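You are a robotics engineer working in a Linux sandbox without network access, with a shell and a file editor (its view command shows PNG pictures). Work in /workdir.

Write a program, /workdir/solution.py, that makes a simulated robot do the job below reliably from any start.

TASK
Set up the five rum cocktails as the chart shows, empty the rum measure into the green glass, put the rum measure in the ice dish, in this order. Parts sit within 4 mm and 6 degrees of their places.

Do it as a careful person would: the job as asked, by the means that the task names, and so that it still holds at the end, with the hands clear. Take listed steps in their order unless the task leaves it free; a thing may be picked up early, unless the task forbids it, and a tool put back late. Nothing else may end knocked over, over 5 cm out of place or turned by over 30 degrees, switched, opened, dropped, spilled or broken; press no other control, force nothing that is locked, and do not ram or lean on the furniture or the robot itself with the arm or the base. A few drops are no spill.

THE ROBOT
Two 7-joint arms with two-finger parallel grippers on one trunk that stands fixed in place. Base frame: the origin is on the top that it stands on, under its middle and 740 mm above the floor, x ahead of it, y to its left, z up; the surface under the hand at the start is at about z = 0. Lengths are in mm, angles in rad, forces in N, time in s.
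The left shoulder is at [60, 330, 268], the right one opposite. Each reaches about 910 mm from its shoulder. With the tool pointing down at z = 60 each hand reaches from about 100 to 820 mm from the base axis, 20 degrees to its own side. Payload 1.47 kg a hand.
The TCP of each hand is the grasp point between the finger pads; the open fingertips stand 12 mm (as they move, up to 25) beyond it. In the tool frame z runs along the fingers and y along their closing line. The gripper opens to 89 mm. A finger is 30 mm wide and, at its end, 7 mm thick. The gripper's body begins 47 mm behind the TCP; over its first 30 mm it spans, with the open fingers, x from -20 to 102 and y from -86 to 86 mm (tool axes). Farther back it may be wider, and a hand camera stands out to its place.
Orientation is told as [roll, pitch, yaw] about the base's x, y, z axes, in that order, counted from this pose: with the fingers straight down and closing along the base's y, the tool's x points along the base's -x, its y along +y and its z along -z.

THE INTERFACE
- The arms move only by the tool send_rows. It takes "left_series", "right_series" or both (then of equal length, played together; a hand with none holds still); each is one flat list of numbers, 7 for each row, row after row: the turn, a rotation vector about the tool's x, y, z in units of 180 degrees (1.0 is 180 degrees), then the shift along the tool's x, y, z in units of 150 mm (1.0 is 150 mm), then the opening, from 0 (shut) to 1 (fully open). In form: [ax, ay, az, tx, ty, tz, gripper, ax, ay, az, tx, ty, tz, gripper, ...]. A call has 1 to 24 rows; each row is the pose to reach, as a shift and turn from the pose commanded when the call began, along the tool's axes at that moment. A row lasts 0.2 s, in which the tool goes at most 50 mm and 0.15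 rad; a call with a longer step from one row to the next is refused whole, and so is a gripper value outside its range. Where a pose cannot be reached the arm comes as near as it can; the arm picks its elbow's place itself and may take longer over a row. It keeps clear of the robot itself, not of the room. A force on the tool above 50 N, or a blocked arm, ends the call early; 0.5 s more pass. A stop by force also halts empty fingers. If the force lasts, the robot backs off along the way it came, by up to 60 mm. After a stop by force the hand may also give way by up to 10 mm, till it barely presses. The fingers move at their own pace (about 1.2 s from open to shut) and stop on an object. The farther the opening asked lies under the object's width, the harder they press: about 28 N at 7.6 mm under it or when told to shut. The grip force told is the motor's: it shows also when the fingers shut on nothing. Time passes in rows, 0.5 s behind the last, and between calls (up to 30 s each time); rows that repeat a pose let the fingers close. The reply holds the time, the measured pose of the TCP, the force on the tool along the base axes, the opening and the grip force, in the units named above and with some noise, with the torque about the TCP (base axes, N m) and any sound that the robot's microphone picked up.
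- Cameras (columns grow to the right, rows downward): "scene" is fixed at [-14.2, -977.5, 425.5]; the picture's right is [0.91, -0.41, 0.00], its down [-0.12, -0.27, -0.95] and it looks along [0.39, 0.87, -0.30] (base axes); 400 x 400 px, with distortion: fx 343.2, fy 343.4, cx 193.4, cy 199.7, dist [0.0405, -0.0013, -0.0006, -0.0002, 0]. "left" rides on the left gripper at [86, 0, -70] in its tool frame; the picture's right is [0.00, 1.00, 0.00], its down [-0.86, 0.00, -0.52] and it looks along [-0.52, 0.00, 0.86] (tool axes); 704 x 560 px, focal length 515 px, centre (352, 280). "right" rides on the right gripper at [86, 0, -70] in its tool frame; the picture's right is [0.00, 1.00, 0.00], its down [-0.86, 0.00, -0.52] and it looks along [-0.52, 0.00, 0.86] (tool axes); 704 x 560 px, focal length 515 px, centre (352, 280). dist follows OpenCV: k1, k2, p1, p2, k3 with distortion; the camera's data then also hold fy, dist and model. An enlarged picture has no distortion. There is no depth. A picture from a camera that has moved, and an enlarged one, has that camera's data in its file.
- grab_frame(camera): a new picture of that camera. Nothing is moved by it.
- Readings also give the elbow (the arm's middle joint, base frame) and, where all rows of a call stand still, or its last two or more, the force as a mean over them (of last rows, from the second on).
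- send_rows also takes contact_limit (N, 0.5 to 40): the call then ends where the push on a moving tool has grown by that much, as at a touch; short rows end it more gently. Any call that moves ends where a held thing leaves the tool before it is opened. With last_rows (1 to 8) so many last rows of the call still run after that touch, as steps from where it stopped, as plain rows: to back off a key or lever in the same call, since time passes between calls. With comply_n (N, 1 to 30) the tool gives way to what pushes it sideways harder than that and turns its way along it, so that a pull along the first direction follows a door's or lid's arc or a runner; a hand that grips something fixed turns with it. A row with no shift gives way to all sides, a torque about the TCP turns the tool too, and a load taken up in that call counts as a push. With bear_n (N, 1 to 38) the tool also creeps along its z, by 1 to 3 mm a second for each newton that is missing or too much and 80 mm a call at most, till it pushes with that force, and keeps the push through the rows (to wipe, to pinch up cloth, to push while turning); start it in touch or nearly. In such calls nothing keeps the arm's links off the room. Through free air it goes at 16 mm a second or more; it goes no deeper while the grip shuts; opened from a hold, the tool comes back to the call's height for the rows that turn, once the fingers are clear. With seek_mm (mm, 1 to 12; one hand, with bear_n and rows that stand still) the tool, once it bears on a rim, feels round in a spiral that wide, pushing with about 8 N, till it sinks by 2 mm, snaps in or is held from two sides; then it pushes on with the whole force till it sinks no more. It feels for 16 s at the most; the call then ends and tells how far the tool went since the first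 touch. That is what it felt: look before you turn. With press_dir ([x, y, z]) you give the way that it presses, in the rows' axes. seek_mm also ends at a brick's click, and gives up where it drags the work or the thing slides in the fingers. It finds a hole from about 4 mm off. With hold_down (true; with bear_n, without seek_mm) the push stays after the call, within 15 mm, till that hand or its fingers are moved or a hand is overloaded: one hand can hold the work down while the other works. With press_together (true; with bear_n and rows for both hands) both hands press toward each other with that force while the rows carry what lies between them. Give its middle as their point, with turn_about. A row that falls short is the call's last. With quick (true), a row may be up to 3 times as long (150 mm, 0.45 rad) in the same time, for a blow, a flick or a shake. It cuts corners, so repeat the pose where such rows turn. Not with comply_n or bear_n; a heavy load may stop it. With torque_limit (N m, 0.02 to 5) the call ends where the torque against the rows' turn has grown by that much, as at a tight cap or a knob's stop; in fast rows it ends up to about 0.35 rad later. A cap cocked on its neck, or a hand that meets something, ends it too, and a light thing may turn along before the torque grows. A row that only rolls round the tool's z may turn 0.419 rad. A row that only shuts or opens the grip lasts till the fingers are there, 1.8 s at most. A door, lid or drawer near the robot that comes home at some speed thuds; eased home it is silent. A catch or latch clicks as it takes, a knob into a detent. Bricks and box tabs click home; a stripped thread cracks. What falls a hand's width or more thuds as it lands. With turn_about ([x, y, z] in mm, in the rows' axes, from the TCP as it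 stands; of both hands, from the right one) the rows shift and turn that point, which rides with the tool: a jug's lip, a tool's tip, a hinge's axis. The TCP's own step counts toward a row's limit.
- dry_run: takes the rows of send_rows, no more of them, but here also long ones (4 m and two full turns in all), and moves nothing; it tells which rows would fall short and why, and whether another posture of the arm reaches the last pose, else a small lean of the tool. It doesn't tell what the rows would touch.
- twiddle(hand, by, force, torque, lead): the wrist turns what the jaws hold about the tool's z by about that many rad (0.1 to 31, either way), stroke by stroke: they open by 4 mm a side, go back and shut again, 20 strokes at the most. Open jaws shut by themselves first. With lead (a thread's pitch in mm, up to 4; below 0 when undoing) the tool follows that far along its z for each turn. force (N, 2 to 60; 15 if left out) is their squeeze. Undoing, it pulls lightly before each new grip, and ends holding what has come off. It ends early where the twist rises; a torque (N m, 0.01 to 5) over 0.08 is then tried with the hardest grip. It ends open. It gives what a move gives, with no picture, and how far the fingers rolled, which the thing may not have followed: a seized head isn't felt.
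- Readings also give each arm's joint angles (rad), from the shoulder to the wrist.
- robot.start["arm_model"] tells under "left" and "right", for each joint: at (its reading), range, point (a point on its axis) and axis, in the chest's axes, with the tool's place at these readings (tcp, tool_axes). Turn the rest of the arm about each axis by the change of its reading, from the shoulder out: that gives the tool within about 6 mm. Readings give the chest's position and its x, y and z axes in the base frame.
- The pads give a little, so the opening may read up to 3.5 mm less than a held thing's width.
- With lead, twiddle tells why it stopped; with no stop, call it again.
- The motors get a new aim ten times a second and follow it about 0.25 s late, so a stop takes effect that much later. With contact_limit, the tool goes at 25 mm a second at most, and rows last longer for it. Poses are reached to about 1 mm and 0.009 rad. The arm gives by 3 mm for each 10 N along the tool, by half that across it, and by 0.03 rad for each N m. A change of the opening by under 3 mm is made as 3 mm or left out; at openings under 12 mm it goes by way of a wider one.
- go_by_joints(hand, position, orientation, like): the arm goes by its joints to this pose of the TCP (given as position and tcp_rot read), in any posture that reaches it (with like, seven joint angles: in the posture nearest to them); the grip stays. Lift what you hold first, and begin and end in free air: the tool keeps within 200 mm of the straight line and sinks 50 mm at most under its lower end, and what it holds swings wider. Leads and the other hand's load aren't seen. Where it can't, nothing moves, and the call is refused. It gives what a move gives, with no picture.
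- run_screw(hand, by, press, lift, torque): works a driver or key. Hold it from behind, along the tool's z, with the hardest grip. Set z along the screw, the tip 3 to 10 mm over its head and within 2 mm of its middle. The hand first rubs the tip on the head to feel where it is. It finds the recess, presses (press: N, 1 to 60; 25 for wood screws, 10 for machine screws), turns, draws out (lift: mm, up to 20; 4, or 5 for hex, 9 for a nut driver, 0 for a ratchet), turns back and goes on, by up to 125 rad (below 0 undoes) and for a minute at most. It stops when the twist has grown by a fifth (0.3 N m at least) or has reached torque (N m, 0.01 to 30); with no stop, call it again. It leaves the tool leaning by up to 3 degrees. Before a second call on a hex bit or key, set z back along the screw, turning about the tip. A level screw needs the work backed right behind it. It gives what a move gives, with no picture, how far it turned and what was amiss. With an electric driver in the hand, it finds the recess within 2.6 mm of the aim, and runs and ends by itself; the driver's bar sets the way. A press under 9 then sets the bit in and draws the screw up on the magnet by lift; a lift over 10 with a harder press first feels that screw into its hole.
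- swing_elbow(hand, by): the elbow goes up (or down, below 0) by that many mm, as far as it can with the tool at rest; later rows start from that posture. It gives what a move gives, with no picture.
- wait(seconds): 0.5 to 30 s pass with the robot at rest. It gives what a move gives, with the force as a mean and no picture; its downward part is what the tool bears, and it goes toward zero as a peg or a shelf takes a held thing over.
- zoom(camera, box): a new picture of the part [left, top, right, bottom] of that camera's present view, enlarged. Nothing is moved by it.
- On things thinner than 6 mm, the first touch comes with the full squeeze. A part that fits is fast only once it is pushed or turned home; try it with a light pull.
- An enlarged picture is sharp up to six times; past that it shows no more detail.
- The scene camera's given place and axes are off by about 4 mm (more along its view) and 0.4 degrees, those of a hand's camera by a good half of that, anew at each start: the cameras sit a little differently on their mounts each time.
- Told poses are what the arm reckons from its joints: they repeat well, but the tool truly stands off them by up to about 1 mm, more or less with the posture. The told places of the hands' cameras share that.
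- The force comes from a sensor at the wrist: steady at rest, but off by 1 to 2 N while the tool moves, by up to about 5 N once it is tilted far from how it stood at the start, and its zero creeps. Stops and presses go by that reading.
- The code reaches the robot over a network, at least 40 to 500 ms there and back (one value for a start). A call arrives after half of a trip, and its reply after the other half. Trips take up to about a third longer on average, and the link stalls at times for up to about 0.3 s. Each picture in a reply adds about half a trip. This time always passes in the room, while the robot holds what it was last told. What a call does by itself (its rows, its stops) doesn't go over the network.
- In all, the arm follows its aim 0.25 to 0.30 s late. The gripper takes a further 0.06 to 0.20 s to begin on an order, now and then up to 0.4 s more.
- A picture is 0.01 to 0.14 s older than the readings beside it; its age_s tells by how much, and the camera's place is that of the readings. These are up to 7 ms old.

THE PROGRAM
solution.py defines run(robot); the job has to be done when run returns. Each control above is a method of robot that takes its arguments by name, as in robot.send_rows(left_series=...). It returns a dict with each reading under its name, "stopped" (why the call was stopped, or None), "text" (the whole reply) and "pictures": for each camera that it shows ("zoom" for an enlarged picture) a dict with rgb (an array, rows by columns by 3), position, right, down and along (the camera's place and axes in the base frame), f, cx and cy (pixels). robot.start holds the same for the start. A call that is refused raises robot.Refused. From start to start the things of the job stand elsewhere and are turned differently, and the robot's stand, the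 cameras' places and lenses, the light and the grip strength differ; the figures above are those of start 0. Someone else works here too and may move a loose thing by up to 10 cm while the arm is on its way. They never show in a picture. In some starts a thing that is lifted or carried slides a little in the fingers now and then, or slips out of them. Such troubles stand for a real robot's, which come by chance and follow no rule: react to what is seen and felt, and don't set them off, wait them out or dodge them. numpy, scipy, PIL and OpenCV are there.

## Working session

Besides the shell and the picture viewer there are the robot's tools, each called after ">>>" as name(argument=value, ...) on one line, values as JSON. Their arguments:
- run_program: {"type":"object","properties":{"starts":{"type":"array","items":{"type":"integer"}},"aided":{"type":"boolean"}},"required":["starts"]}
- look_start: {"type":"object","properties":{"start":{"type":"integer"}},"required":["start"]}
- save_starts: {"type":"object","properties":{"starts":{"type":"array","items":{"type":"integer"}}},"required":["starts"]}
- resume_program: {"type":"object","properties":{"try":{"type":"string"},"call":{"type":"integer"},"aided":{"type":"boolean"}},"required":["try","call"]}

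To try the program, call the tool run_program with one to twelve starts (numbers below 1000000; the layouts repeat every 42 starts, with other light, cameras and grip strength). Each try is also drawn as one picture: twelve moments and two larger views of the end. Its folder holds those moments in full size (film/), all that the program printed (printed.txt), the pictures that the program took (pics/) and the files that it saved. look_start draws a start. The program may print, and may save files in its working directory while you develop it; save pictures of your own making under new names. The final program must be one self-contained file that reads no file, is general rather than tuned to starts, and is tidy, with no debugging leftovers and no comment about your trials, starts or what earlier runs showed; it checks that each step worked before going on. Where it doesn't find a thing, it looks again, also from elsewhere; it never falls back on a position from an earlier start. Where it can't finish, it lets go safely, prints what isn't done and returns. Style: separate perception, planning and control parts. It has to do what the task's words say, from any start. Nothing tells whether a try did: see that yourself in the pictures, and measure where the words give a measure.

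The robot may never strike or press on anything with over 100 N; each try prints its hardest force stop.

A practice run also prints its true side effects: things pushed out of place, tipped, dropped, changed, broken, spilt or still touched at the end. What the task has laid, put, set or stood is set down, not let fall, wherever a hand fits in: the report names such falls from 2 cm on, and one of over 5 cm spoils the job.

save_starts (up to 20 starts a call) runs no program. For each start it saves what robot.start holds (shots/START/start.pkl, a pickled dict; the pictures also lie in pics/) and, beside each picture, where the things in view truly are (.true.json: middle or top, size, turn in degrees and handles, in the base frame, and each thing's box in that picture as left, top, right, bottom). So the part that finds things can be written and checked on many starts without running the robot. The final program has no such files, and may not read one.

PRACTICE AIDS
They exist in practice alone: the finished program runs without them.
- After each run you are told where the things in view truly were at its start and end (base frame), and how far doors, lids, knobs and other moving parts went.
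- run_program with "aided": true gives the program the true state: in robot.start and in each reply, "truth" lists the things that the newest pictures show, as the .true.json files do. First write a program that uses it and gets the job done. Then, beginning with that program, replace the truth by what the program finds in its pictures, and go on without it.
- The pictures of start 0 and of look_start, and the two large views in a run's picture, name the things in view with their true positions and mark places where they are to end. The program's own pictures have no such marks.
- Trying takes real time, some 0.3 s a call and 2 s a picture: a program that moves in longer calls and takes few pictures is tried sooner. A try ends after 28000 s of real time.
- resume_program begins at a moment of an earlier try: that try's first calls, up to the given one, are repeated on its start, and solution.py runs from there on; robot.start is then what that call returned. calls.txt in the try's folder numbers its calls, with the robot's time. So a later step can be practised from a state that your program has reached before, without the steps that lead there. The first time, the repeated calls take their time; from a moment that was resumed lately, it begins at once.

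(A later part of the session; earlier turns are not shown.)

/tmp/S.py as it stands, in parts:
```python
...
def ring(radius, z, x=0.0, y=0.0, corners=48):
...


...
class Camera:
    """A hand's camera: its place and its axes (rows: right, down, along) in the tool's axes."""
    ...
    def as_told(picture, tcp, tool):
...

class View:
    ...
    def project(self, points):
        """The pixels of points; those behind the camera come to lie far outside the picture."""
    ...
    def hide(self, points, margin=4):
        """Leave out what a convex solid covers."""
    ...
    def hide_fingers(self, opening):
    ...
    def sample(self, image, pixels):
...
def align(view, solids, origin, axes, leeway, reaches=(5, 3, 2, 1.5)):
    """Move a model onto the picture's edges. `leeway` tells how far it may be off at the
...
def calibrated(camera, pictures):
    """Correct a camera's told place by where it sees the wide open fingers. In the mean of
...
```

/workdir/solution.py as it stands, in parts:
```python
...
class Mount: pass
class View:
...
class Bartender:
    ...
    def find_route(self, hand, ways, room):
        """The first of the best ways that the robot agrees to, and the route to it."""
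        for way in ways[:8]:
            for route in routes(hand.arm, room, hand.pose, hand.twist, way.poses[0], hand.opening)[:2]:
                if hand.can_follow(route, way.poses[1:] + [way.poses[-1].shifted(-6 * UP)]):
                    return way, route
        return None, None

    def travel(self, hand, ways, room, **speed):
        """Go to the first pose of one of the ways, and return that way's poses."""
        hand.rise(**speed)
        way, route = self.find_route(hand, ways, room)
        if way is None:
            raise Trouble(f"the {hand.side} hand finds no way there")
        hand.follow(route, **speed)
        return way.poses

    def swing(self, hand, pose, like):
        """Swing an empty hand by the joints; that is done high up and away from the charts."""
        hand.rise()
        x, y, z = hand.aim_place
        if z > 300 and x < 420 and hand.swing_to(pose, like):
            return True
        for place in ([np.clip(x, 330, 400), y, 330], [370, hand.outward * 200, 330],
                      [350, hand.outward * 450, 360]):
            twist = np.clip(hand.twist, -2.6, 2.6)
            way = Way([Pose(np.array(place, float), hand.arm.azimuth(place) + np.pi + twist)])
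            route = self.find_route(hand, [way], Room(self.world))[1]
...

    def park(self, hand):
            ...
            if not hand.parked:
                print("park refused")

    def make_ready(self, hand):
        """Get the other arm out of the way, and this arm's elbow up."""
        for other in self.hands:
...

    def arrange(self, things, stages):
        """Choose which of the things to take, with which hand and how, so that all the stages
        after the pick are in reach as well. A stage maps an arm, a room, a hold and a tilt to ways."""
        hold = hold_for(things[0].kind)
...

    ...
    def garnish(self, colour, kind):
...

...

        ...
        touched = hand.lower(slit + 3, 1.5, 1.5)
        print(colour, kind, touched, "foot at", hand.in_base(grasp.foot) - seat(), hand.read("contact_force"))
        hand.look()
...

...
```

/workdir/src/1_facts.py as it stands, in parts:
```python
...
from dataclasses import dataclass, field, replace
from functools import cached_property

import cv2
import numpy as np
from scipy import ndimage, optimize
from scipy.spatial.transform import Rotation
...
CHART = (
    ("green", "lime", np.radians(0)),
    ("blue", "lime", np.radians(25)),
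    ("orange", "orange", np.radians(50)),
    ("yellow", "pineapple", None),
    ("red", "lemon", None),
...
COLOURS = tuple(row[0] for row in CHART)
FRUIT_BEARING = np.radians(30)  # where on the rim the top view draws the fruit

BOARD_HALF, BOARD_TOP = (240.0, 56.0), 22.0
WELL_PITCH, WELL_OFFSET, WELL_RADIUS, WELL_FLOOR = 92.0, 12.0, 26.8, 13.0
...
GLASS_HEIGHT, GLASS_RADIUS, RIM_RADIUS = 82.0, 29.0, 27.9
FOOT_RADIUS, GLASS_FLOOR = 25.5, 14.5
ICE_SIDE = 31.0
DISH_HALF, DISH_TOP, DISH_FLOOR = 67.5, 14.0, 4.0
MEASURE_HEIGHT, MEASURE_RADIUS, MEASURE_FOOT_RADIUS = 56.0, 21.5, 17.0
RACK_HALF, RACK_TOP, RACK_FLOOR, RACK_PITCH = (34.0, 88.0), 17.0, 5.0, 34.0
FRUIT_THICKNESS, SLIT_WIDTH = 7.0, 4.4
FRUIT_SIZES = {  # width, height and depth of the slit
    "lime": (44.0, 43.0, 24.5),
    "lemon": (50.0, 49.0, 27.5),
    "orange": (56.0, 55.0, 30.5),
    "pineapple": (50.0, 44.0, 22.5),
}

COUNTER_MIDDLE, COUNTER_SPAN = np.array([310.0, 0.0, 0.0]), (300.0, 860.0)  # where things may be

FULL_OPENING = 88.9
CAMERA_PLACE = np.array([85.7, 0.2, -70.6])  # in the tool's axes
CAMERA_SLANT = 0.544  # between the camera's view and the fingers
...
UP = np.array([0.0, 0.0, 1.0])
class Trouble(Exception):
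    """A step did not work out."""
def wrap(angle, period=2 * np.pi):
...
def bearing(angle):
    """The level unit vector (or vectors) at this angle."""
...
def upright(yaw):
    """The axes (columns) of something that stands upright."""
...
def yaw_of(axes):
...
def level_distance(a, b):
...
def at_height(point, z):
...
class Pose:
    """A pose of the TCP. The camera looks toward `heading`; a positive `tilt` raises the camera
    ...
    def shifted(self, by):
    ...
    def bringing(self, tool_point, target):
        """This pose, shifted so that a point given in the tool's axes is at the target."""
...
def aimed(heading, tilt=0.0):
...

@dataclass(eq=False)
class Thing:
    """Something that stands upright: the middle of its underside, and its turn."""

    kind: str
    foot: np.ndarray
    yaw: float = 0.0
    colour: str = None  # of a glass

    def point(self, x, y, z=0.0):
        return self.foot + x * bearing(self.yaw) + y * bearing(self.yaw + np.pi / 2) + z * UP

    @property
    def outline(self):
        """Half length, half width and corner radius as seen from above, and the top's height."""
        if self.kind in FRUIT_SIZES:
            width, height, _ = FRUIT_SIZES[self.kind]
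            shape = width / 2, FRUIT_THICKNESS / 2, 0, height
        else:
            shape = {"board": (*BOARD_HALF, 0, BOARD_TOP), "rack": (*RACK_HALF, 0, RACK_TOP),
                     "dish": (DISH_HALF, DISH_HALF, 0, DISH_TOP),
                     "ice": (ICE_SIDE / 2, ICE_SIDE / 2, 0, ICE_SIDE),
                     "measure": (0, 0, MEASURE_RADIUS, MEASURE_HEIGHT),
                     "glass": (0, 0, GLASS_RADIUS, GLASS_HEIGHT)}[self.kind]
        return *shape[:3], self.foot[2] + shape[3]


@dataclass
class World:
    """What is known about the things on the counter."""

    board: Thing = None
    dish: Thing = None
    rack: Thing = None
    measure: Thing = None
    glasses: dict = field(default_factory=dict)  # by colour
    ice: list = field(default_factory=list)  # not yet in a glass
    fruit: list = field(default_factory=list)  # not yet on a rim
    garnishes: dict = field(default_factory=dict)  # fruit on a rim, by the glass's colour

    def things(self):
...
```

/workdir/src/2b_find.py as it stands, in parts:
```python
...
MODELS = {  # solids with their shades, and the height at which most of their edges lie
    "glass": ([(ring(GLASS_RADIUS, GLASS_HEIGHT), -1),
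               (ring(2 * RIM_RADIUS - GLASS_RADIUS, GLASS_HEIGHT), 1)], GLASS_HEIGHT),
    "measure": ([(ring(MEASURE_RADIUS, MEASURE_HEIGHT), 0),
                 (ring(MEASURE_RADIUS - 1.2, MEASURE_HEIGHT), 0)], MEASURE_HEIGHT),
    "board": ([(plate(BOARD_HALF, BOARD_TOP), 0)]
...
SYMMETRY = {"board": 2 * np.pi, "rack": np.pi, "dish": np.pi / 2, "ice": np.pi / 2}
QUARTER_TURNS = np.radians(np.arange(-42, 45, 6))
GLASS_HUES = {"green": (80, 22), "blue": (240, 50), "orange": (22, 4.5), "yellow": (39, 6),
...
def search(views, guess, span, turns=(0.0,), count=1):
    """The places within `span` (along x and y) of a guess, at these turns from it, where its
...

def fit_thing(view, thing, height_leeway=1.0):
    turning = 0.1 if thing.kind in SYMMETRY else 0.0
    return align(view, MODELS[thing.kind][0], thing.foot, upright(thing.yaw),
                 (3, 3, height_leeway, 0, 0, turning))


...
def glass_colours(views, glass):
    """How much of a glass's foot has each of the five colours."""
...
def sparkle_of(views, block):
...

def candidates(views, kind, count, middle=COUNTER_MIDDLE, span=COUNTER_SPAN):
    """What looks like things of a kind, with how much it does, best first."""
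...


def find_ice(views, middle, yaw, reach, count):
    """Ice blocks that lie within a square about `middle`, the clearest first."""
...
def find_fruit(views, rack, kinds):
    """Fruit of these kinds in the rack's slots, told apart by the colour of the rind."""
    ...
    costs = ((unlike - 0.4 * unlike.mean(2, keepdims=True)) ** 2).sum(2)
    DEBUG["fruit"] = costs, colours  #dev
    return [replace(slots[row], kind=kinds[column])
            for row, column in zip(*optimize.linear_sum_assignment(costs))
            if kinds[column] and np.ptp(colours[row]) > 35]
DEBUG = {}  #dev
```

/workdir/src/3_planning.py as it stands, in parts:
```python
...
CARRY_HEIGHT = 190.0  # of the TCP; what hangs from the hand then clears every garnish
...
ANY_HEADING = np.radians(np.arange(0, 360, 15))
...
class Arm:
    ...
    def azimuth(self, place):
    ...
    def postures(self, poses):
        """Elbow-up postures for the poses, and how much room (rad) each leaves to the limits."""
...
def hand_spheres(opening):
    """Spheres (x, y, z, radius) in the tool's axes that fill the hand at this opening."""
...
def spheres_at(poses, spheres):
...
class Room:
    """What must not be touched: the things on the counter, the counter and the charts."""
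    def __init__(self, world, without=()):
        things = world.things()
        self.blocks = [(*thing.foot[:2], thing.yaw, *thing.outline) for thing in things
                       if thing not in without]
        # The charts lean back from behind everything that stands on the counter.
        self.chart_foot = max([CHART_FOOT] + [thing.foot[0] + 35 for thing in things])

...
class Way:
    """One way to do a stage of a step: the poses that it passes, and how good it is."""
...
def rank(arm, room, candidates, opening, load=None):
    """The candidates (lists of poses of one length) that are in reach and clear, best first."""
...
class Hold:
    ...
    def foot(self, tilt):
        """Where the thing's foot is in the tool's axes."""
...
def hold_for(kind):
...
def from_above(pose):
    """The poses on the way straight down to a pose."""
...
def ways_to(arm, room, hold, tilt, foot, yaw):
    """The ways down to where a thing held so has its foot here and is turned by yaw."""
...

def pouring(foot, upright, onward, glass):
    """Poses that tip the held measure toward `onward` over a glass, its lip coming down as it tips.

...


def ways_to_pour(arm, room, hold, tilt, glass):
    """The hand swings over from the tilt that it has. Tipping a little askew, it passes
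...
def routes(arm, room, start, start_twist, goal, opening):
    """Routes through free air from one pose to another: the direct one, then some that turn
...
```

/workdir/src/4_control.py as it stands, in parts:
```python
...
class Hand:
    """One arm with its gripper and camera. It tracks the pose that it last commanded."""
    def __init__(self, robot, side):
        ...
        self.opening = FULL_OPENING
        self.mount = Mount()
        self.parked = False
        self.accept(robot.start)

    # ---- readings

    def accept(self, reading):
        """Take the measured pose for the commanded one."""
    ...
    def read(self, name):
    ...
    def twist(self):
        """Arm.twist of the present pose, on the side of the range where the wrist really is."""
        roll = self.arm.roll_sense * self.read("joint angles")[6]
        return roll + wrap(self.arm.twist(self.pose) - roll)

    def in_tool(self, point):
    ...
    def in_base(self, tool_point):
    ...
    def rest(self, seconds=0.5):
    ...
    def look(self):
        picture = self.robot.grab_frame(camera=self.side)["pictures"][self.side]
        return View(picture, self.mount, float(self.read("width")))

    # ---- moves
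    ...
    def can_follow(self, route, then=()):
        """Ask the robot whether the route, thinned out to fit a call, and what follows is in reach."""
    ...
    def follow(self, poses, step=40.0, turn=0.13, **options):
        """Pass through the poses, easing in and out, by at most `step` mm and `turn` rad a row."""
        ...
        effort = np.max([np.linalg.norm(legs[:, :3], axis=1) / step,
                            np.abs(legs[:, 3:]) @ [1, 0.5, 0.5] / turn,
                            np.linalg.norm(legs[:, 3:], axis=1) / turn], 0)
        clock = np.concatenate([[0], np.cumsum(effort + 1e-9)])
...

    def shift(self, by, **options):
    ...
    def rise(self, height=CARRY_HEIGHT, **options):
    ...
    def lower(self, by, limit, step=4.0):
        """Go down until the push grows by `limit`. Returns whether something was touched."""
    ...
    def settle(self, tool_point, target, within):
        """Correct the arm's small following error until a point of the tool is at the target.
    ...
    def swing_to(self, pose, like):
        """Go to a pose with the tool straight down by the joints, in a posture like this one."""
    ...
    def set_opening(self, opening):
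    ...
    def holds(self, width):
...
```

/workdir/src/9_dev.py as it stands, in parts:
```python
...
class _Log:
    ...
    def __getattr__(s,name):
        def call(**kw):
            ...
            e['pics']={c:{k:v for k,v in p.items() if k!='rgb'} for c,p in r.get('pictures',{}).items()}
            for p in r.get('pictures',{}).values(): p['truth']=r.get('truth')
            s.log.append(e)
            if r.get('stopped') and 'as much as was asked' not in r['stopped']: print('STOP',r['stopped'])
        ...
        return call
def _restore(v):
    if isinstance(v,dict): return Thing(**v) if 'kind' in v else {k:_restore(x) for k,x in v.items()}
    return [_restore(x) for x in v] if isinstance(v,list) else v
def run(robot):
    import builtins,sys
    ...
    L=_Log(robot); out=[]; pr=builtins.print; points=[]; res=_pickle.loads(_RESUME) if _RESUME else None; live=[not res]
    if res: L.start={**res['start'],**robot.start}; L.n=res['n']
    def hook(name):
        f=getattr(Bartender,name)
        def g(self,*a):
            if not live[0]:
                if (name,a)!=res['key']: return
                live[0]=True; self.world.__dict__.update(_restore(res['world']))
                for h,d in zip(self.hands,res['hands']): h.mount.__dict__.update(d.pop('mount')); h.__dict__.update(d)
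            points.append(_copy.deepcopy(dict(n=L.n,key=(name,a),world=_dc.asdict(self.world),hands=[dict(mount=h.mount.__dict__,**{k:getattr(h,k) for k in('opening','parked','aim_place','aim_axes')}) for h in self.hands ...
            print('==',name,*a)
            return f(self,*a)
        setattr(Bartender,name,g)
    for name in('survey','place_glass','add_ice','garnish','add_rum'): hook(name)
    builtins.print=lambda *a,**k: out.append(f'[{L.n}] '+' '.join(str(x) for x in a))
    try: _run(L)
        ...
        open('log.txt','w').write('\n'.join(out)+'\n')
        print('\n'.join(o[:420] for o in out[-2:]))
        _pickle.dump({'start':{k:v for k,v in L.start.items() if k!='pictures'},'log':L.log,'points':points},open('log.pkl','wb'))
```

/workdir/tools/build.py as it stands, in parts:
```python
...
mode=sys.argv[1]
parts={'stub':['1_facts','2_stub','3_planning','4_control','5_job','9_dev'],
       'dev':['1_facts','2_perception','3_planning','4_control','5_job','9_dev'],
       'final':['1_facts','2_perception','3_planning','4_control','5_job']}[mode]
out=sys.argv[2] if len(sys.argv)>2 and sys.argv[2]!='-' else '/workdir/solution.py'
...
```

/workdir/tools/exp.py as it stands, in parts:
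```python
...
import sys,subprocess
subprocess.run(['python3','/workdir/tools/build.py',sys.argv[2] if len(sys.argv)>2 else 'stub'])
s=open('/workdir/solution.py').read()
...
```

View /tmp/o.png

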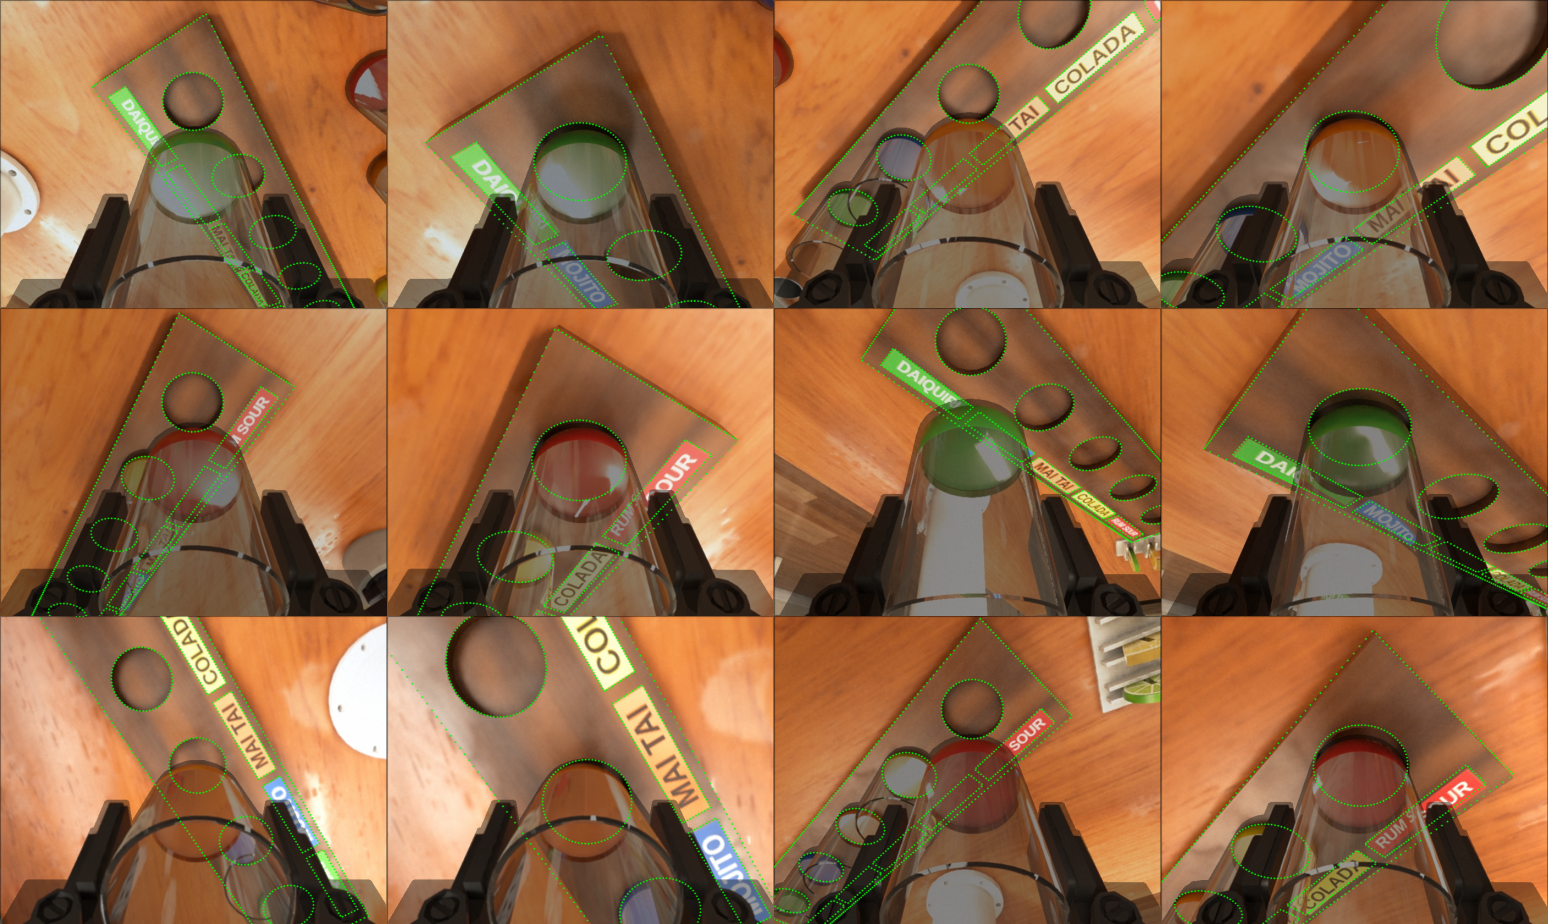

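```bash
cd /workdir && cp -r src src_bak1 && python3 - <<'EOF'
import re
p='src/1_facts.py';s=open(p).read()
a=s.index('@dataclass(eq=False)\nclass Thing:')
s=s[:a]+'''@dataclass(eq=False)
class Thing:
    """Something that stands upright: the middle of its underside, and its turn."""

    kind: str
    foot: np.ndarray
    yaw: float = 0.0
    colour: str = None  # of a glass
    served: bool = False  # it is on the board, or in or on a glass there

    @property
    def name(self):
        return f"{self.colour} glass" if self.colour else self.kind

    def point(self, x, y, z=0.0):
        return self.foot + upright(self.yaw) @ (x, y, z)

    @property
    def outline(self):
        """Half length, half width and corner radius as seen from above, and the top's height."""
        if self.kind in FRUIT_SIZES:
            width, height, _ = FRUIT_SIZES[self.kind]
            shape = width / 2, FRUIT_THICKNESS / 2, 0, height
        else:
            shape = {"board": (*BOARD_HALF, 0, BOARD_TOP), "rack": (*RACK_HALF, 0, RACK_TOP),
                     "dish": (DISH_HALF, DISH_HALF, 0, DISH_TOP),
                     "ice": (ICE_SIDE / 2, ICE_SIDE / 2, 0, ICE_SIDE),
                     "measure": (0, 0, MEASURE_RADIUS, MEASURE_HEIGHT),
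                     "glass": (0, 0, GLASS_RADIUS, GLASS_HEIGHT)}[self.kind]
        return *shape[:3], self.foot[2] + shape[3]

    def gap_to(self, point):
        """How far a point is from the thing as seen from above; 0 over it."""
        half_x, half_y, radius, _ = self.outline
        beyond = np.abs((point - self.foot) @ upright(self.yaw))[:2] - (half_x, half_y)
        return max(float(np.linalg.norm(np.maximum(beyond, 0))) - radius, 0.0)


class World:
    """What is known about the things on the counter."""

    def __init__(self):
        self.things = []
        self.last_seen = {}  # things that have gone missing, by name

    def get(self, name):
        return next((thing for thing in self.things if thing.name == name), None)

    def loose(self, name):
        """The things of this name that have not been served yet."""
        return [thing for thing in self.things if thing.name == name and not thing.served]

    def well(self, colour):
        along = (COLOURS.index(colour) - 2) * WELL_PITCH
        return self.get("board").point(along, WELL_OFFSET, WELL_FLOOR)

    def forget(self, thing):
        """A thing is not where it was thought to be, and so neither is what it holds."""
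        held = {"dish": ("ice",), "rack": FRUIT_SIZES}.get(thing.kind, ())
        for gone in [thing, *(other for name in held for other in self.loose(name))]:
            if gone in self.things:
                self.things.remove(gone)
                self.last_seen[gone.name] = gone

    def add(self, thing):
        """What was served on a board has moved with it."""
        was = self.last_seen.pop(thing.name, None)
        if thing.kind == "board" and was:
            for other in self.things:
                if other.served:
                    other.foot = thing.point(*(other.foot - was.foot) @ upright(was.yaw))
                    other.yaw += thing.yaw - was.yaw
        self.things.append(thing)
'''
open(p,'w').write(s)

p='src/2b_find.py';s=open(p).read()
s=s.replace('''def fit_thing(view, thing, height_leeway=1.0):
    turning = 0.1 if thing.kind in SYMMETRY else 0.0
    return align(view, MODELS[thing.kind][0], thing.foot, upright(thing.yaw),
                 (3, 3, height_leeway, 0, 0, turning))
''','''def fit_thing(view, thing, reaches=(5, 3, 2, 1.5)):
    turning = 0.1 if thing.kind in SYMMETRY else 0.0
    return align(view, MODELS[thing.kind][0], thing.foot, upright(thing.yaw),
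                 (3, 3, 1, 0, 0, turning), reaches)
''')
s=s.replace('''    DEBUG["fruit"] = costs, colours  #dev
''','').replace('DEBUG = {}  #dev\n','')
s+='''

def new_things(world, views, kind, count, area):
    """Things of a kind within an area that stand clear of all that is known, best first."""
    found = []
    for thing, merit in candidates(views, kind, count, *area):
        gap = min((other.gap_to(thing.foot) for other in world.things + found), default=np.inf)
        print("cand", kind, thing.foot[:2], round(merit, 2), gap > 18) if merit > 0.3 else 0  #dev
        if merit >= FOUND_FROM_AFAR[kind] and gap > 18:
            found.append(thing)
    return found


def complete(world, views, area):
    """Add to the world what it lacks and the views show within an area (middle, span)."""
    for kind in ("board", "dish", "rack"):
        if not world.get(kind):
            for thing in new_things(world, views, kind, 4, area)[:1]:
                world.add(thing)
    colours = [colour for colour in COLOURS if not world.get(f"{colour} glass")]
    glasses = colours and new_things(world, views, "glass", 14, area)[:len(COLOURS)]
    if glasses:
        scores = np.array([glass_colours(views, glass) for glass in glasses])
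        scores = scores[:, [COLOURS.index(colour) for colour in colours]]
        print("colours", colours, scores.round(2).tolist())  #dev
        for row, column in zip(*optimize.linear_sum_assignment(np.sqrt(scores), maximize=True)):
            if scores[row, column] > 0.04:
                world.add(replace(glasses[row], colour=colours[column]))
    if not world.get("measure"):
        for measure in new_things(world, views, "measure", 14, area)[:1]:
            world.add(measure)
    dish, rack = world.get("dish"), world.get("rack")
    if dish and not world.loose("ice"):
        wanted = ICE_BLOCKS - sum(thing.kind == "ice" for thing in world.things)
        for block in find_ice(views, dish.point(0, 0, DISH_FLOOR), dish.yaw, 54, wanted):
            world.add(block)
    kinds = [kind for _, kind, _ in CHART]
    for thing in world.things:
        if thing.kind in kinds and thing.served:
            kinds.remove(thing.kind)
    if rack and not any(world.loose(kind) for kind in kinds):
        for fruit in find_fruit(views, rack, kinds):
            world.add(fruit)


def body_of(thing):
    """The corners of a convex solid that covers a thing, in its own axes."""
    if thing.kind == "glass":
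        return np.vstack([ring(GLASS_RADIUS + 1, GLASS_HEIGHT), ring(FOOT_RADIUS + 1, 0)])
    if thing.kind == "measure":
        return np.vstack([ring(MEASURE_RADIUS + 1, MEASURE_HEIGHT), ring(MEASURE_FOOT_RADIUS + 1, 0)])
    return MODELS[thing.kind][0][0][0]


def in_sight(view, thing):
    """The share of a thing's outline that the view would show."""
    axes = upright(thing.yaw)
    points = view.outline([(thing.foot + corners @ axes.T, 0) for corners, _ in MODELS[thing.kind][0]])[0]
    return float(np.mean(view.sample(view.clear, view.project(points)) > 0.99))


def locate(view, thing):
    """The thing as a close view shows it, or None if it is not about where it should be."""
    if thing.kind in ("board", "dish", "rack"):
        fit = fit_thing(view, thing, (12, 8, 5, 3, 2, 1.5))
    else:
        turns = np.radians(np.arange(-12, 13, 3)) if thing.kind == "ice" else (0.0,)
        guesses = search([view], thing, 10, turns)
        fit = fit_thing(view, guesses[0][0] if guesses else thing)
    found = replace(thing, foot=at_height(fit.origin, thing.foot[2]), yaw=yaw_of(fit.axes))
    merit = sparkle_of([view], found) if thing.kind == "ice" else fit.support
    print("  loc", thing.name, fit.origin - thing.foot, round(np.degrees(wrap(found.yaw - thing.yaw)), 1), f"s{fit.support:.2f} m{merit:.2f} v{fit.visible:.2f}")  #dev
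    return found if merit >= FOUND_CLOSE_UP.get(thing.kind, 0.4) else None


def fruit_kind(view, fruit):
    """What kind a piece of fruit is by its shape, seen from close up."""
    support = {}
    for kind in FRUIT_SIZES:
        guesses = search([view], replace(fruit, kind=kind), 5)
        support[kind] = fit_thing(view, guesses[0][0]).support if guesses else 0.0
    print("  kinds", fruit.kind, {k: round(v, 2) for k, v in support.items()})  #dev
    return max(support, key=lambda kind: support[kind] + 0.08 * (kind == fruit.kind))
'''
s=s.replace('''QUARTER_TURNS =''','''# How well the pictures have to bear a model out.
FOUND_FROM_AFAR = {"glass": 0.42, "measure": 0.44, "board": 0.72, "dish": 0.7, "rack": 0.48}
FOUND_CLOSE_UP = {"glass": 0.33, "measure": 0.33, "ice": 0.3}
QUARTER_TURNS =''')
open(p,'w').write(s)

p='src/1_facts.py';s=open(p).read()
s=s.replace('''FRUIT_BEARING =''','''ICE_BLOCKS = sum(row[2] is not None for row in CHART)
FRUIT_BEARING =''')
s=s.replace('''COUNTER_MIDDLE, COUNTER_SPAN = np.array([310.0, 0.0, 0.0]), (300.0, 860.0)  # where things may be''',
'''COUNTER = np.array([310.0, 0.0, 0.0]), (300.0, 860.0)  # middle and span of where things may be''')
open(p,'w').write(s)
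p='src/2b_find.py';s=open(p).read()
s=s.replace('def candidates(views, kind, count, middle=COUNTER_MIDDLE, span=COUNTER_SPAN):','def candidates(views, kind, count, middle, span):')
open(p,'w').write(s)

p='src/3_planning.py';s=open(p).read()
s=s.replace('''        things = world.things()
        self.blocks = [(*thing.foot[:2], thing.yaw, *thing.outline) for thing in things
                       if thing not in without]''','''        self.blocks = [(*thing.foot[:2], thing.yaw, *thing.outline) for thing in world.things
                       if thing not in without]''').replace("[thing.foot[0] + 35 for thing in things]","[thing.foot[0] + 35 for thing in world.things]")
s=s.replace('''def pouring(foot''','''def ways_to_look(arm, room, point, distance, tilt, headings):
    """The ways to hold the camera so that it has a point in the middle of its picture."""
    ahead = CAMERA_PLACE + distance * np.array([-np.sin(CAMERA_SLANT), 0, np.cos(CAMERA_SLANT)])
    poses = [aimed(heading, tilt).bringing(ahead, point) for heading in headings]
    return rank(arm, room, [[pose] for pose in poses if pose.place[2] > CARRY_HEIGHT], FULL_OPENING)


def hovering(pose, opening, top):
    """The pose straight over another one at which all of the hand is just clear of a height."""
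    spheres = spheres_at([pose], hand_spheres(opening))[0]
    return pose.shifted((top + 12 - (spheres[:, 2] - spheres[:, 3]).min()) * UP)


def pouring(foot''')
open(p,'w').write(s)

p='src/4_control.py';s=open(p).read()
s=s.replace('''        self.mount = Mount()
        self.parked = False
        self.accept(robot.start)
''','''        self.parked = False
        self.accept(robot.start)
        picture = robot.start["pictures"][side]
        self.told_camera = self.camera = Camera.as_told(picture, self.place, self.axes)
        self.finger_pictures = [picture["rgb"]]
''')
s=s.replace('''        picture = self.robot.grab_frame(camera=self.side)["pictures"][self.side]
        return View(picture, self.mount, float(self.read("width")))
''','''        """Take a picture. The first few that show the fingers wide open calibrate the camera."""
        rgb = self.robot.grab_frame(camera=self.side)["pictures"][self.side]["rgb"]
        if self.read("width") > FULL_OPENING - 0.5 and len(self.finger_pictures) < 6:
            self.finger_pictures.append(rgb)
            self.camera = calibrated(self.told_camera, self.finger_pictures) or self.camera
        view = View(rgb, self.camera, self.place, self.axes)
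        view.hide_fingers(float(self.read("width")))
        return view
''')
s=s.replace('''                            np.abs(legs[:, 3:]) @ [1, 0.5, 0.5] / turn,
                            np.linalg.norm''','''                         np.abs(legs[:, 3:]) @ [1, 0.5, 0.5] / turn,
                         np.linalg.norm''')
open(p,'w').write(s)
EOF
cat > src/5_job.py <<'EOF'


# ======================================================================================
# The job
# ======================================================================================

PARKED_JOINTS = (0.43, -1.13, -0.92, 1.96, -0.88, 1.92, 0.87)  # elbow back and out of the way
GENTLY = dict(step=18.0, turn=0.09)
SURVEYS = (  # the spots of the left half over which the camera is held, and its height there
    ([(330, 70), (280, 270), (340, 470), (290, 660)], 520),
    ([(240, 100), (400, 200), (220, 420), (400, 560), (260, 700)], 440),
)
TRIES = 6


@dataclass
class Grasp:
    """A thing in a hand, or about to be."""

    hand: Hand
    thing: Thing
    hold: Hold
    tilt: float
    foot: np.ndarray  # of the thing, in the tool's axes
    ways: list  # for each stage that is to come
    taken_at: Pose = None

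    def look(self):
        """A view that leaves out the held thing."""
        view = self.hand.look()
        body = body_of(self.thing) @ aimed(0, self.tilt).axes
        view.hide(self.hand.place + (self.foot + body) @ self.hand.axes.T)
        return view


class Bartender:
    def __init__(self, robot):
        self.hands = [Hand(robot, "left"), Hand(robot, "right")]
        self.world = World()
        self.grasp = None  # of what is being carried
        self.poured = False

    # ---- getting about

    def find_route(self, hand, ways, room):
        """The first of the best ways that the robot agrees to, and the route to it."""
        for way in ways[:8]:
            onward = way.poses[1:] + [way.poses[-1].shifted(-6 * UP)]
            found = routes(hand.arm, room, hand.pose, hand.twist, way.poses[0], hand.opening)
            for route in found[:2]:
                if hand.can_follow(route, onward):
                    return way, route
        return None, None

    def travel(self, hand, ways, room, **speed):
        """Go to the first pose of one of the ways, and return that way's poses."""
        hand.rise(**speed)
        way, route = self.find_route(hand, ways, room)
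        if way is None:
            raise Trouble(f"the {hand.side} hand finds no way there")
        hand.follow(route, **speed)
        return way.poses

    def swing(self, hand, pose, like):
        """Swing an empty hand by the joints; that is done high up and away from the charts."""
        hand.rise()
        x, y, z = hand.aim_place
        if z > 300 and x < 420 and hand.swing_to(pose, like):
            return True
        for place in ([np.clip(x, 330, 400), y, 330], [370, hand.outward * 200, 330],
                      [350, hand.outward * 450, 360]):
            twist = np.clip(hand.twist, -2.6, 2.6)
            way = Way([Pose(np.array(place, float), hand.arm.azimuth(place) + np.pi + twist)])
            route = self.find_route(hand, [way], Room(self.world))[1]
            if route:
                hand.follow(route)
                if hand.swing_to(pose, like):
                    return True
        return False

    def park(self, hand):
        if not hand.parked:
            spot = Pose(np.array([160.0, hand.outward * 700, 340.0]), -hand.outward * 1.8)
            hand.parked = self.swing(hand, spot, PARKED_JOINTS)
            print("park refused") if not hand.parked else 0  #dev

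    def make_ready(self, hand):
        """Get the other arm out of the way, and this arm's elbow up."""
        for other in self.hands:
            if other is not hand:
                self.park(other)
        if hand.parked or abs(hand.read("joint angles")[2]) > 0.9:
            place = np.array([350.0, hand.outward * 130, 320.0])
            pose = Pose(place, hand.arm.azimuth(place) + np.pi)
            self.swing(hand, pose, hand.arm.postures([pose])[0][0])
            hand.parked = False
        hand.rise()

    def arrange(self, things, stages):
        """Choose which of the things to take, with which hand and how, so that all the stages
        after the pick are in reach too. A stage maps an arm, a room, a hold and a tilt to ways."""
        hold = hold_for(things[0].kind)
        plans = []
        for tilt, thing, hand in product(hold.tilts, things, self.hands):
            room = Room(self.world, [thing])
            ways = [ways_to(hand.arm, room, hold, tilt, thing.foot, thing.yaw)]
            for stage in stages:
                ways.append(ways[-1] and stage(hand.arm, room, hold, tilt))
            if all(ways):
                merit = min(stage[0].merit for stage in ways) - abs(abs(tilt) - hold.tilts[0])
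                plans.append((merit + 0.1 * (not hand.parked), hand, thing, tilt, ways, room))
        for _, hand, thing, tilt, ways, room in sorted(plans, key=lambda plan: -plan[0])[:10]:
            self.make_ready(hand)
            agreed = []
            for stage in ways[::-1]:
                way = self.find_route(hand, stage, room)[0]
                if way is None:
                    break
                agreed.insert(0, [way] + [other for other in stage if other is not way])
            else:
                print("plan", hand.side, tilt, round(_, 2))  #dev
                return Grasp(hand, thing, hold, tilt, hold.foot(tilt), agreed)
        raise Trouble(f"neither hand can do it with the {things[0].name} where it is")

    # ---- looking

    def look_at(self, point, distance, tilt=CAMERA_SLANT, headings=ANY_HEADING):
        """A view of a point by the hand on its side, else by the other; none if neither can."""
        room = Room(self.world)
        for hand in sorted(self.hands, key=lambda hand: -hand.outward * point[1]):
            ways = ways_to_look(hand.arm, room, point, distance, tilt, headings)
            if ways:
                self.make_ready(hand)
                route = self.find_route(hand, ways, room)[1]
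                if route:
                    hand.opening = FULL_OPENING
                    hand.follow(route)
                    return [hand.look()]
        return []

    def look_around(self, near):
        """Yield sets of views with the area that they cover: first about a place, if one is
        given, then of the whole counter."""
        if near is not None:
            area = at_height(near, 0), 140.0
            views = self.look_at(area[0], 430)
            yield views, area
            yield [view for tilt in (0.2, 0.9) for view in self.look_at(area[0], 400, tilt)] + views, area
        for spots, height in SURVEYS:
            yield [view for side in (1, -1) for x, y in spots for view in self.look_at(
                np.array([x, side * y, 0.0]), height, headings=[side * np.pi / 2])], COUNTER

    def find(self, *names):
        """Make sure that it is known where things of these names are."""
        world = self.world

        def missing():
            return [name for name in names if not (
                world.loose(name) if name == "ice" or name in FRUIT_SIZES else world.get(name))]

        if missing():
            was = world.last_seen.get(missing()[0])
            for views, area in self.look_around(was and was.foot):
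                if views:
                    complete(world, views, area)
                print("found", [(t.name, *t.foot.round(1).tolist(), round(np.degrees(t.yaw), 1)) for t in world.things])  #dev
                if not missing():
                    return
            raise Trouble(f"there is no sign of the {' or the '.join(missing())}")

    def confirm(self, view, thing):
        """Correct a thing's place by a close view, if that has it in sight."""
        if in_sight(view, thing) < (0.08 if thing.kind == "board" else 0.3):
            print("  out of sight", thing.name, round(in_sight(view, thing), 2))  #dev
            return
        found = locate(view, thing)
        if found is None:
            holder = {"ice": "dish", **dict.fromkeys(FRUIT_SIZES, "rack")}.get(thing.kind)
            self.world.forget(self.world.get(holder) or thing)
            raise Trouble(f"the {thing.name} is not where it was")
        thing.foot, thing.yaw = found.foot, found.yaw

    # ---- taking and setting down

    def take(self, name, stages, **speed):
        grasp = self.arrange(self.world.loose(name), stages)
        hand, thing, hold = grasp.hand, grasp.thing, grasp.hold
        hand.set_opening(hold.opening)
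        heading = self.travel(hand, grasp.ways.pop(0), Room(self.world, [thing]))[-1].heading

        def grip():
            turn = 0 if hold.turns is None else wrap(thing.yaw - heading, hold.turns[1])
            return aimed(heading + turn * (len(hold.turns) <= 4), grasp.tilt).bringing(grasp.foot, thing.foot)

        for _ in range(2):
            view = hand.look()
            self.confirm(view, thing)
            hand.follow([hovering(grip(), hold.opening, thing.outline[3])])
        if thing.kind in FRUIT_SIZES and fruit_kind(view, thing) != thing.kind:
            raise Trouble(f"that is no {thing.kind}")
        if hand.lower(hand.aim_place[2] - grip().place[2], 4):
            self.world.forget(thing)
            raise Trouble(f"the fingers met something on the way to the {name}")
        hand.settle(grasp.foot, thing.foot, (1.0, 0.6, 0.7))
        for squeeze in hold.squeezes:
            hand.set_opening(squeeze)
            if hand.holds(hold.width):
                break
            hand.set_opening(hold.opening)
        else:
            self.world.forget(thing)
            raise Trouble(f"the {name} is not in the fingers")
        grasp.foot, grasp.taken_at = hand.in_tool(thing.foot) * [1, 0, 1], hand.pose
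        self.grasp = grasp
        hand.look()  #dev
        hand.shift(18 * UP, step=6)
        hand.rise(**speed)
        hand.look()  #dev
        return grasp

    def bring(self, grasp, **speed):
        room = Room(self.world, [grasp.thing])
        return self.travel(grasp.hand, grasp.ways.pop(0), room, **speed)

    def hover(self, grasp, foot, **speed):
        pose = aimed(grasp.hand.pose.heading, grasp.tilt)
        grasp.hand.follow([pose.bringing(grasp.foot, foot)], **speed)

    def insert(self, grasp, seat, depth, offsets, within, limit):
        """Lower the held thing by `depth` into its seat. Where it lands on an edge instead, try
        again at the next of the offsets."""
        hand = grasp.hand
        for offset in offsets:
            hand.settle(grasp.foot, seat + offset + (depth + 3.5) * UP, within)
            above = hand.pose
            touched = hand.lower(hand.in_base(grasp.foot)[2] - seat[2] + limit, limit, limit)
            print("  insert", offset, touched, hand.in_base(grasp.foot) - seat, hand.read("contact_force"))  #dev
            if hand.in_base(grasp.foot)[2] < seat[2] + 4.5:
                return
            hand.follow([above], step=5)
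        raise Trouble(f"the {grasp.thing.name} does not go into its place")

    def let_go(self, grasp, foot, opening, lift):
        """Open the fingers and draw them up and off the thing, which is now at `foot`."""
        grasp.hand.set_opening(opening)
        grasp.thing.foot, self.grasp = foot, None
        grasp.hand.shift(lift * UP, step=12)

    def put_back(self, grasp):
        hand, thing = grasp.hand, grasp.thing
        ways = [Way(from_above(grasp.taken_at))]
        self.travel(hand, ways, Room(self.world, [thing]), **GENTLY)
        hand.follow([grasp.taken_at.shifted(30 * UP)], **GENTLY)
        hand.lower(31, 2, 3)
        self.let_go(grasp, thing.foot, grasp.hold.opening, 50)

    def recover(self):
        """After a mishap, get the hands empty and up."""
        grasp = self.grasp
        if grasp and grasp.hand.holds(grasp.hold.width):
            self.put_back(grasp)
        elif grasp:
            grasp.thing.foot, self.grasp = grasp.hand.in_base(grasp.foot), None
            self.world.forget(grasp.thing)
            grasp.hand.rest(1.5)
            grasp.hand.look()  #dev
        for hand in self.hands:
            hand.rise()

    # ---- the steps

    def place_glass(self, colour):
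        world = self.world
        self.find(*STANDING)
        board = world.get("board")
        grasp = self.take(f"{colour} glass", [lambda *how: ways_to(*how, world.well(colour), 0)])
        hand, glass = grasp.hand, grasp.thing
        self.bring(grasp)
        for _ in range(2):
            view = grasp.look()
            for other in world.things:
                if other.served:
                    view.hide(other.foot + body_of(other))
            self.confirm(view, board)
            self.hover(grasp, world.well(colour) + 20 * UP)
        offsets = [np.zeros(3)] + [radius * bearing(hand.pose.heading + angle) for radius, count in ((1.6, 6), (3.2, 10))
                                   for angle in np.arange(count) * 2 * np.pi / count]
        self.insert(grasp, world.well(colour), BOARD_TOP - WELL_FLOOR, offsets, (0.4, 0.4, 1.5), 3.0)
        self.let_go(grasp, world.well(colour), 70, 55)
        self.confirm(hand.look(), glass)
        if level_distance(glass.foot, world.well(colour)) > 3.5:
            raise Trouble("the glass is not in its well")
        glass.served = True

    def add_ice(self, colour, turn):
        world = self.world
        self.find(*STANDING, "ice")
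        glass, yaw = world.get(f"{colour} glass"), world.get("board").yaw + turn

        def release(tilt):
            return glass.foot + (GLASS_HEIGHT + 1.5 - 6 * abs(tilt) - hold_for("ice").height) * UP

        grasp = self.take("ice", [lambda arm, room, hold, tilt: ways_to(
            arm, Room(world, [glass]), hold, tilt, release(tilt), yaw)])
        hand = grasp.hand
        self.bring(grasp)
        for _ in range(2):
            self.confirm(grasp.look(), glass)
            self.hover(grasp, glass.foot + (GLASS_HEIGHT + 10) * UP)
        above = glass.foot + (GLASS_HEIGHT + 6) * UP
        hand.settle(grasp.foot, above, (0.8, 0.8, 1.0))
        if hand.lower(above[2] - release(grasp.tilt)[2], 2, 3):
            print("  touched", hand.in_base(grasp.foot) - release(grasp.tilt))  #dev
            if hand.in_base(grasp.foot)[2] > release(grasp.tilt)[2] + 8:
                raise Trouble("the ice does not go into the glass")
            hand.shift(1.0 * UP)
        self.let_go(grasp, glass.foot + GLASS_FLOOR * UP, 35, 45)
        grasp.thing.served = True
        hand.look()  #dev
        hand.follow([hand.pose.shifted(75 * bearing(hand.pose.heading) + 20 * UP)]) if hand.can_follow([hand.pose.shifted(75 * bearing(hand.pose.heading) + 20 * UP)]) else 0  #dev
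        hand.look()  #dev

    def garnish(self, colour, kind):
        world = self.world
        self.find(*STANDING, kind)
        glass, yaw = world.get(f"{colour} glass"), world.get("board").yaw + FRUIT_BEARING
        slit = FRUIT_SIZES[kind][2]

        def seat():
            return glass.foot + RIM_RADIUS * bearing(yaw) + (GLASS_HEIGHT - slit) * UP

        grasp = self.take(kind, [lambda arm, room, hold, tilt: ways_to(
            arm, Room(world, [glass]), hold, tilt, seat(), yaw)])
        hand, fruit = grasp.hand, grasp.thing
        self.bring(grasp)
        for _ in range(2):
            self.confirm(grasp.look(), glass)
            self.hover(grasp, seat() + (slit + 9) * UP)
        offsets = [shift * bearing(yaw) for shift in (0, -1, 1, -2, 2, -3, 3, -4, 4)]
        self.insert(grasp, seat(), slit, offsets, (0.3, 0.8, 1.0), 1.5)
        hand.look()  #dev
        self.let_go(grasp, seat(), grasp.hold.opening, 28)
        fruit.yaw, fruit.served = yaw, True
        if not locate(hand.look(), fruit):
            print("NOT ON RIM")  #dev

    def add_rum(self):
        world = self.world
        self.find(*STANDING)
        glass, dish = world.get("green glass"), world.get("dish")
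        stages = [lambda *how: ways_to_pour(*how, glass),
                  lambda *how: ways_to(*how, dish.point(0, 0, DISH_FLOOR), 0)]
        grasp = self.take("measure", stages[self.poured:], **GENTLY)
        hand = grasp.hand
        if not self.poured:
            poses = self.bring(grasp, **GENTLY)
            was = glass.foot
            self.confirm(grasp.look(), glass)
            poses = [pose.shifted(glass.foot - was) for pose in poses]
            hand.follow(poses[1:2], **GENTLY)
            hand.look()  #dev
            hand.follow(poses[2:], step=6, turn=0.04)
            hand.rest(3)
            self.poured = True
            hand.follow(poses[-2:0:-1], step=15, turn=0.1)
            hand.look()  #dev
        self.bring(grasp)
        for _ in range(2):
            self.confirm(grasp.look(), dish)
            floor = dish.point(0, 0, DISH_FLOOR)
            self.hover(grasp, floor + 24 * UP)
        self.insert(grasp, floor, 10, [np.zeros(3)], (0.8, 0.8, 2), 2.5)
        self.let_go(grasp, floor, grasp.hold.opening, 50)
        self.confirm(hand.look(), grasp.thing)

    def attempt(self, step, *arguments):
        """Do a step, beginning it anew after a mishap. Returns whether it got done."""
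        for _ in range(TRIES):
            try:
                self.recover()
                step(*arguments)
                return True
            except Trouble as trouble:
                print(f"Trouble: {trouble}.")
        return False

    def serve(self):
        steps = [(f"put the {colour} glass on the board", self.place_glass, colour)
                 for colour in COLOURS]
        steps += [(f"put ice into the {colour} glass", self.add_ice, colour, turn)
                  for colour, _, turn in CHART if turn is not None]
        steps += [(f"put the {kind} on the {colour} glass", self.garnish, colour, kind)
                  for colour, kind, _ in CHART]
        steps += [("pour the rum and put the measure into the dish", self.add_rum)]
        while steps and self.attempt(*steps[0][1:]):
            steps.pop(0)
        self.attempt(lambda: [self.park(hand) for hand in self.hands])
        print("Not done: " + "; ".join(step[0] for step in steps) if steps else "All done.")


def run(robot):
    Bartender(robot).serve()
EOF
python3 - <<'EOF'
p='/workdir/src/1_facts.py';s=open(p).read()
s=s.replace("from functools import cached_property\n","from functools import cached_property\nfrom itertools import product\n")
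s=s.replace("from scipy import ndimage, optimize","from scipy import optimize")
s=s.replace("ICE_BLOCKS =",'STANDING = ("board", "dish", "rack", "measure", *(f"{colour} glass" for colour in COLOURS))\nICE_BLOCKS =')
open(p,'w').write(s)
p='/workdir/src/9_dev.py';s=open(p).read()
a=s.index('def _restore');b=s.index('def run(robot)')
s=s[:a]+'''def _freeze(b):
    return dict(things=[_dc.asdict(t) for t in b.world.things],last={k:_dc.asdict(t) for k,t in b.world.last_seen.items()},poured=b.poured,
        hands=[dict(cam=_dc.asdict(h.camera),told=_dc.asdict(h.told_camera),**{k:getattr(h,k) for k in('opening','parked','aim_place','aim_axes')}) for h in b.hands])
def _thaw(b,res):
    b.world.things=[Thing(**t) for t in res['things']]; b.world.last_seen={k:Thing(**t) for k,t in res['last'].items()}; b.poured=res['poured']
    for h,d in zip(b.hands,res['hands']):
        h.camera=Camera(**d.pop('cam')); h.told_camera=Camera(**d.pop('told')); h.finger_pictures=[0]*9; h.__dict__.update(d)
'''+s[b:]
a=s.index('    if res: L.start');b=s.index('    builtins.print=lambda')
s=s[:a]+'''    if res:
        L.start={**res['start'],**robot.start}; L.n=res['n']
        L.start['pictures']={k:dict(rgb=0,position=np.zeros(3),right=UP,down=UP,along=UP,f=1,cx=0,cy=0) for k in('left','right')}
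    f=Bartender.attempt
    def g(self,step,*a):
        key=(step.__name__,a)
        if not live[0]:
            if key!=res['key']: return True
            live[0]=True; _thaw(self,res)
        points.append(_copy.deepcopy(dict(n=L.n,key=key,**_freeze(self))))
        print('==',key[0],*a[:1])
        return f(self,step,*a)
    Bartender.attempt=g
'''+s[b:]
s=s.replace("print('\\n'.join(o[:420] for o in out[-2:]))","print('\\n'.join(o[:300] for o in [o for o in out[:-2] if 'Trouble' in o or 'STOP' in o][:5]+out[-2:-1]))")
s=s.replace("for p in r.get('pictures',{}).values(): p['truth']=r.get('truth')\n            ","")
open(p,'w').write(s)
p='/workdir/tools/build.py';s=open(p).read()
s=s.replace("'2_perception'","'2a_core','2b_find'").replace("""{'stub':['1_facts','2_stub','3_planning','4_control','5_job','9_dev'],
       'dev'""","{'dev'")
open(p,'w').write(s)
EOF
grep -n ndimage src/*.py; python3 tools/build.py dev && python3 -c "
import solution" && python3 -m pyflakes solution.py 2>&1 | head
```

```text
python3.13: No module named pyflakes
```

```bash
cd /workdir && python3 - <<'EOF'
p='/workdir/src/5_job.py';s=open(p).read()
s=s.replace('''        if thing.kind in FRUIT_SIZES and fruit_kind(view, thing) != thing.kind:
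            raise Trouble(f"that is no {thing.kind}")
''','''        kind = fruit_kind(view, thing) if thing.kind in FRUIT_SIZES else thing.kind
        if kind != thing.kind:
            self.world.rename(thing, kind)
            raise Trouble(f"that is no {name} but {kind}")
''')
open(p,'w').write(s)
p='/workdir/src/1_facts.py';s=open(p).read()
s=s.replace('''    def add(self, thing):''','''    def rename(self, fruit, kind):
        """Two pieces of fruit were mixed up."""
        for other in self.loose(kind)[:1]:
            other.kind = fruit.kind
        fruit.kind = kind
        self.things.sort(key=lambda thing: thing is fruit)

    def add(self, thing):''')
open(p,'w').write(s)
EOF
python3 tools/build.py dev
```

```text
(no output)
```

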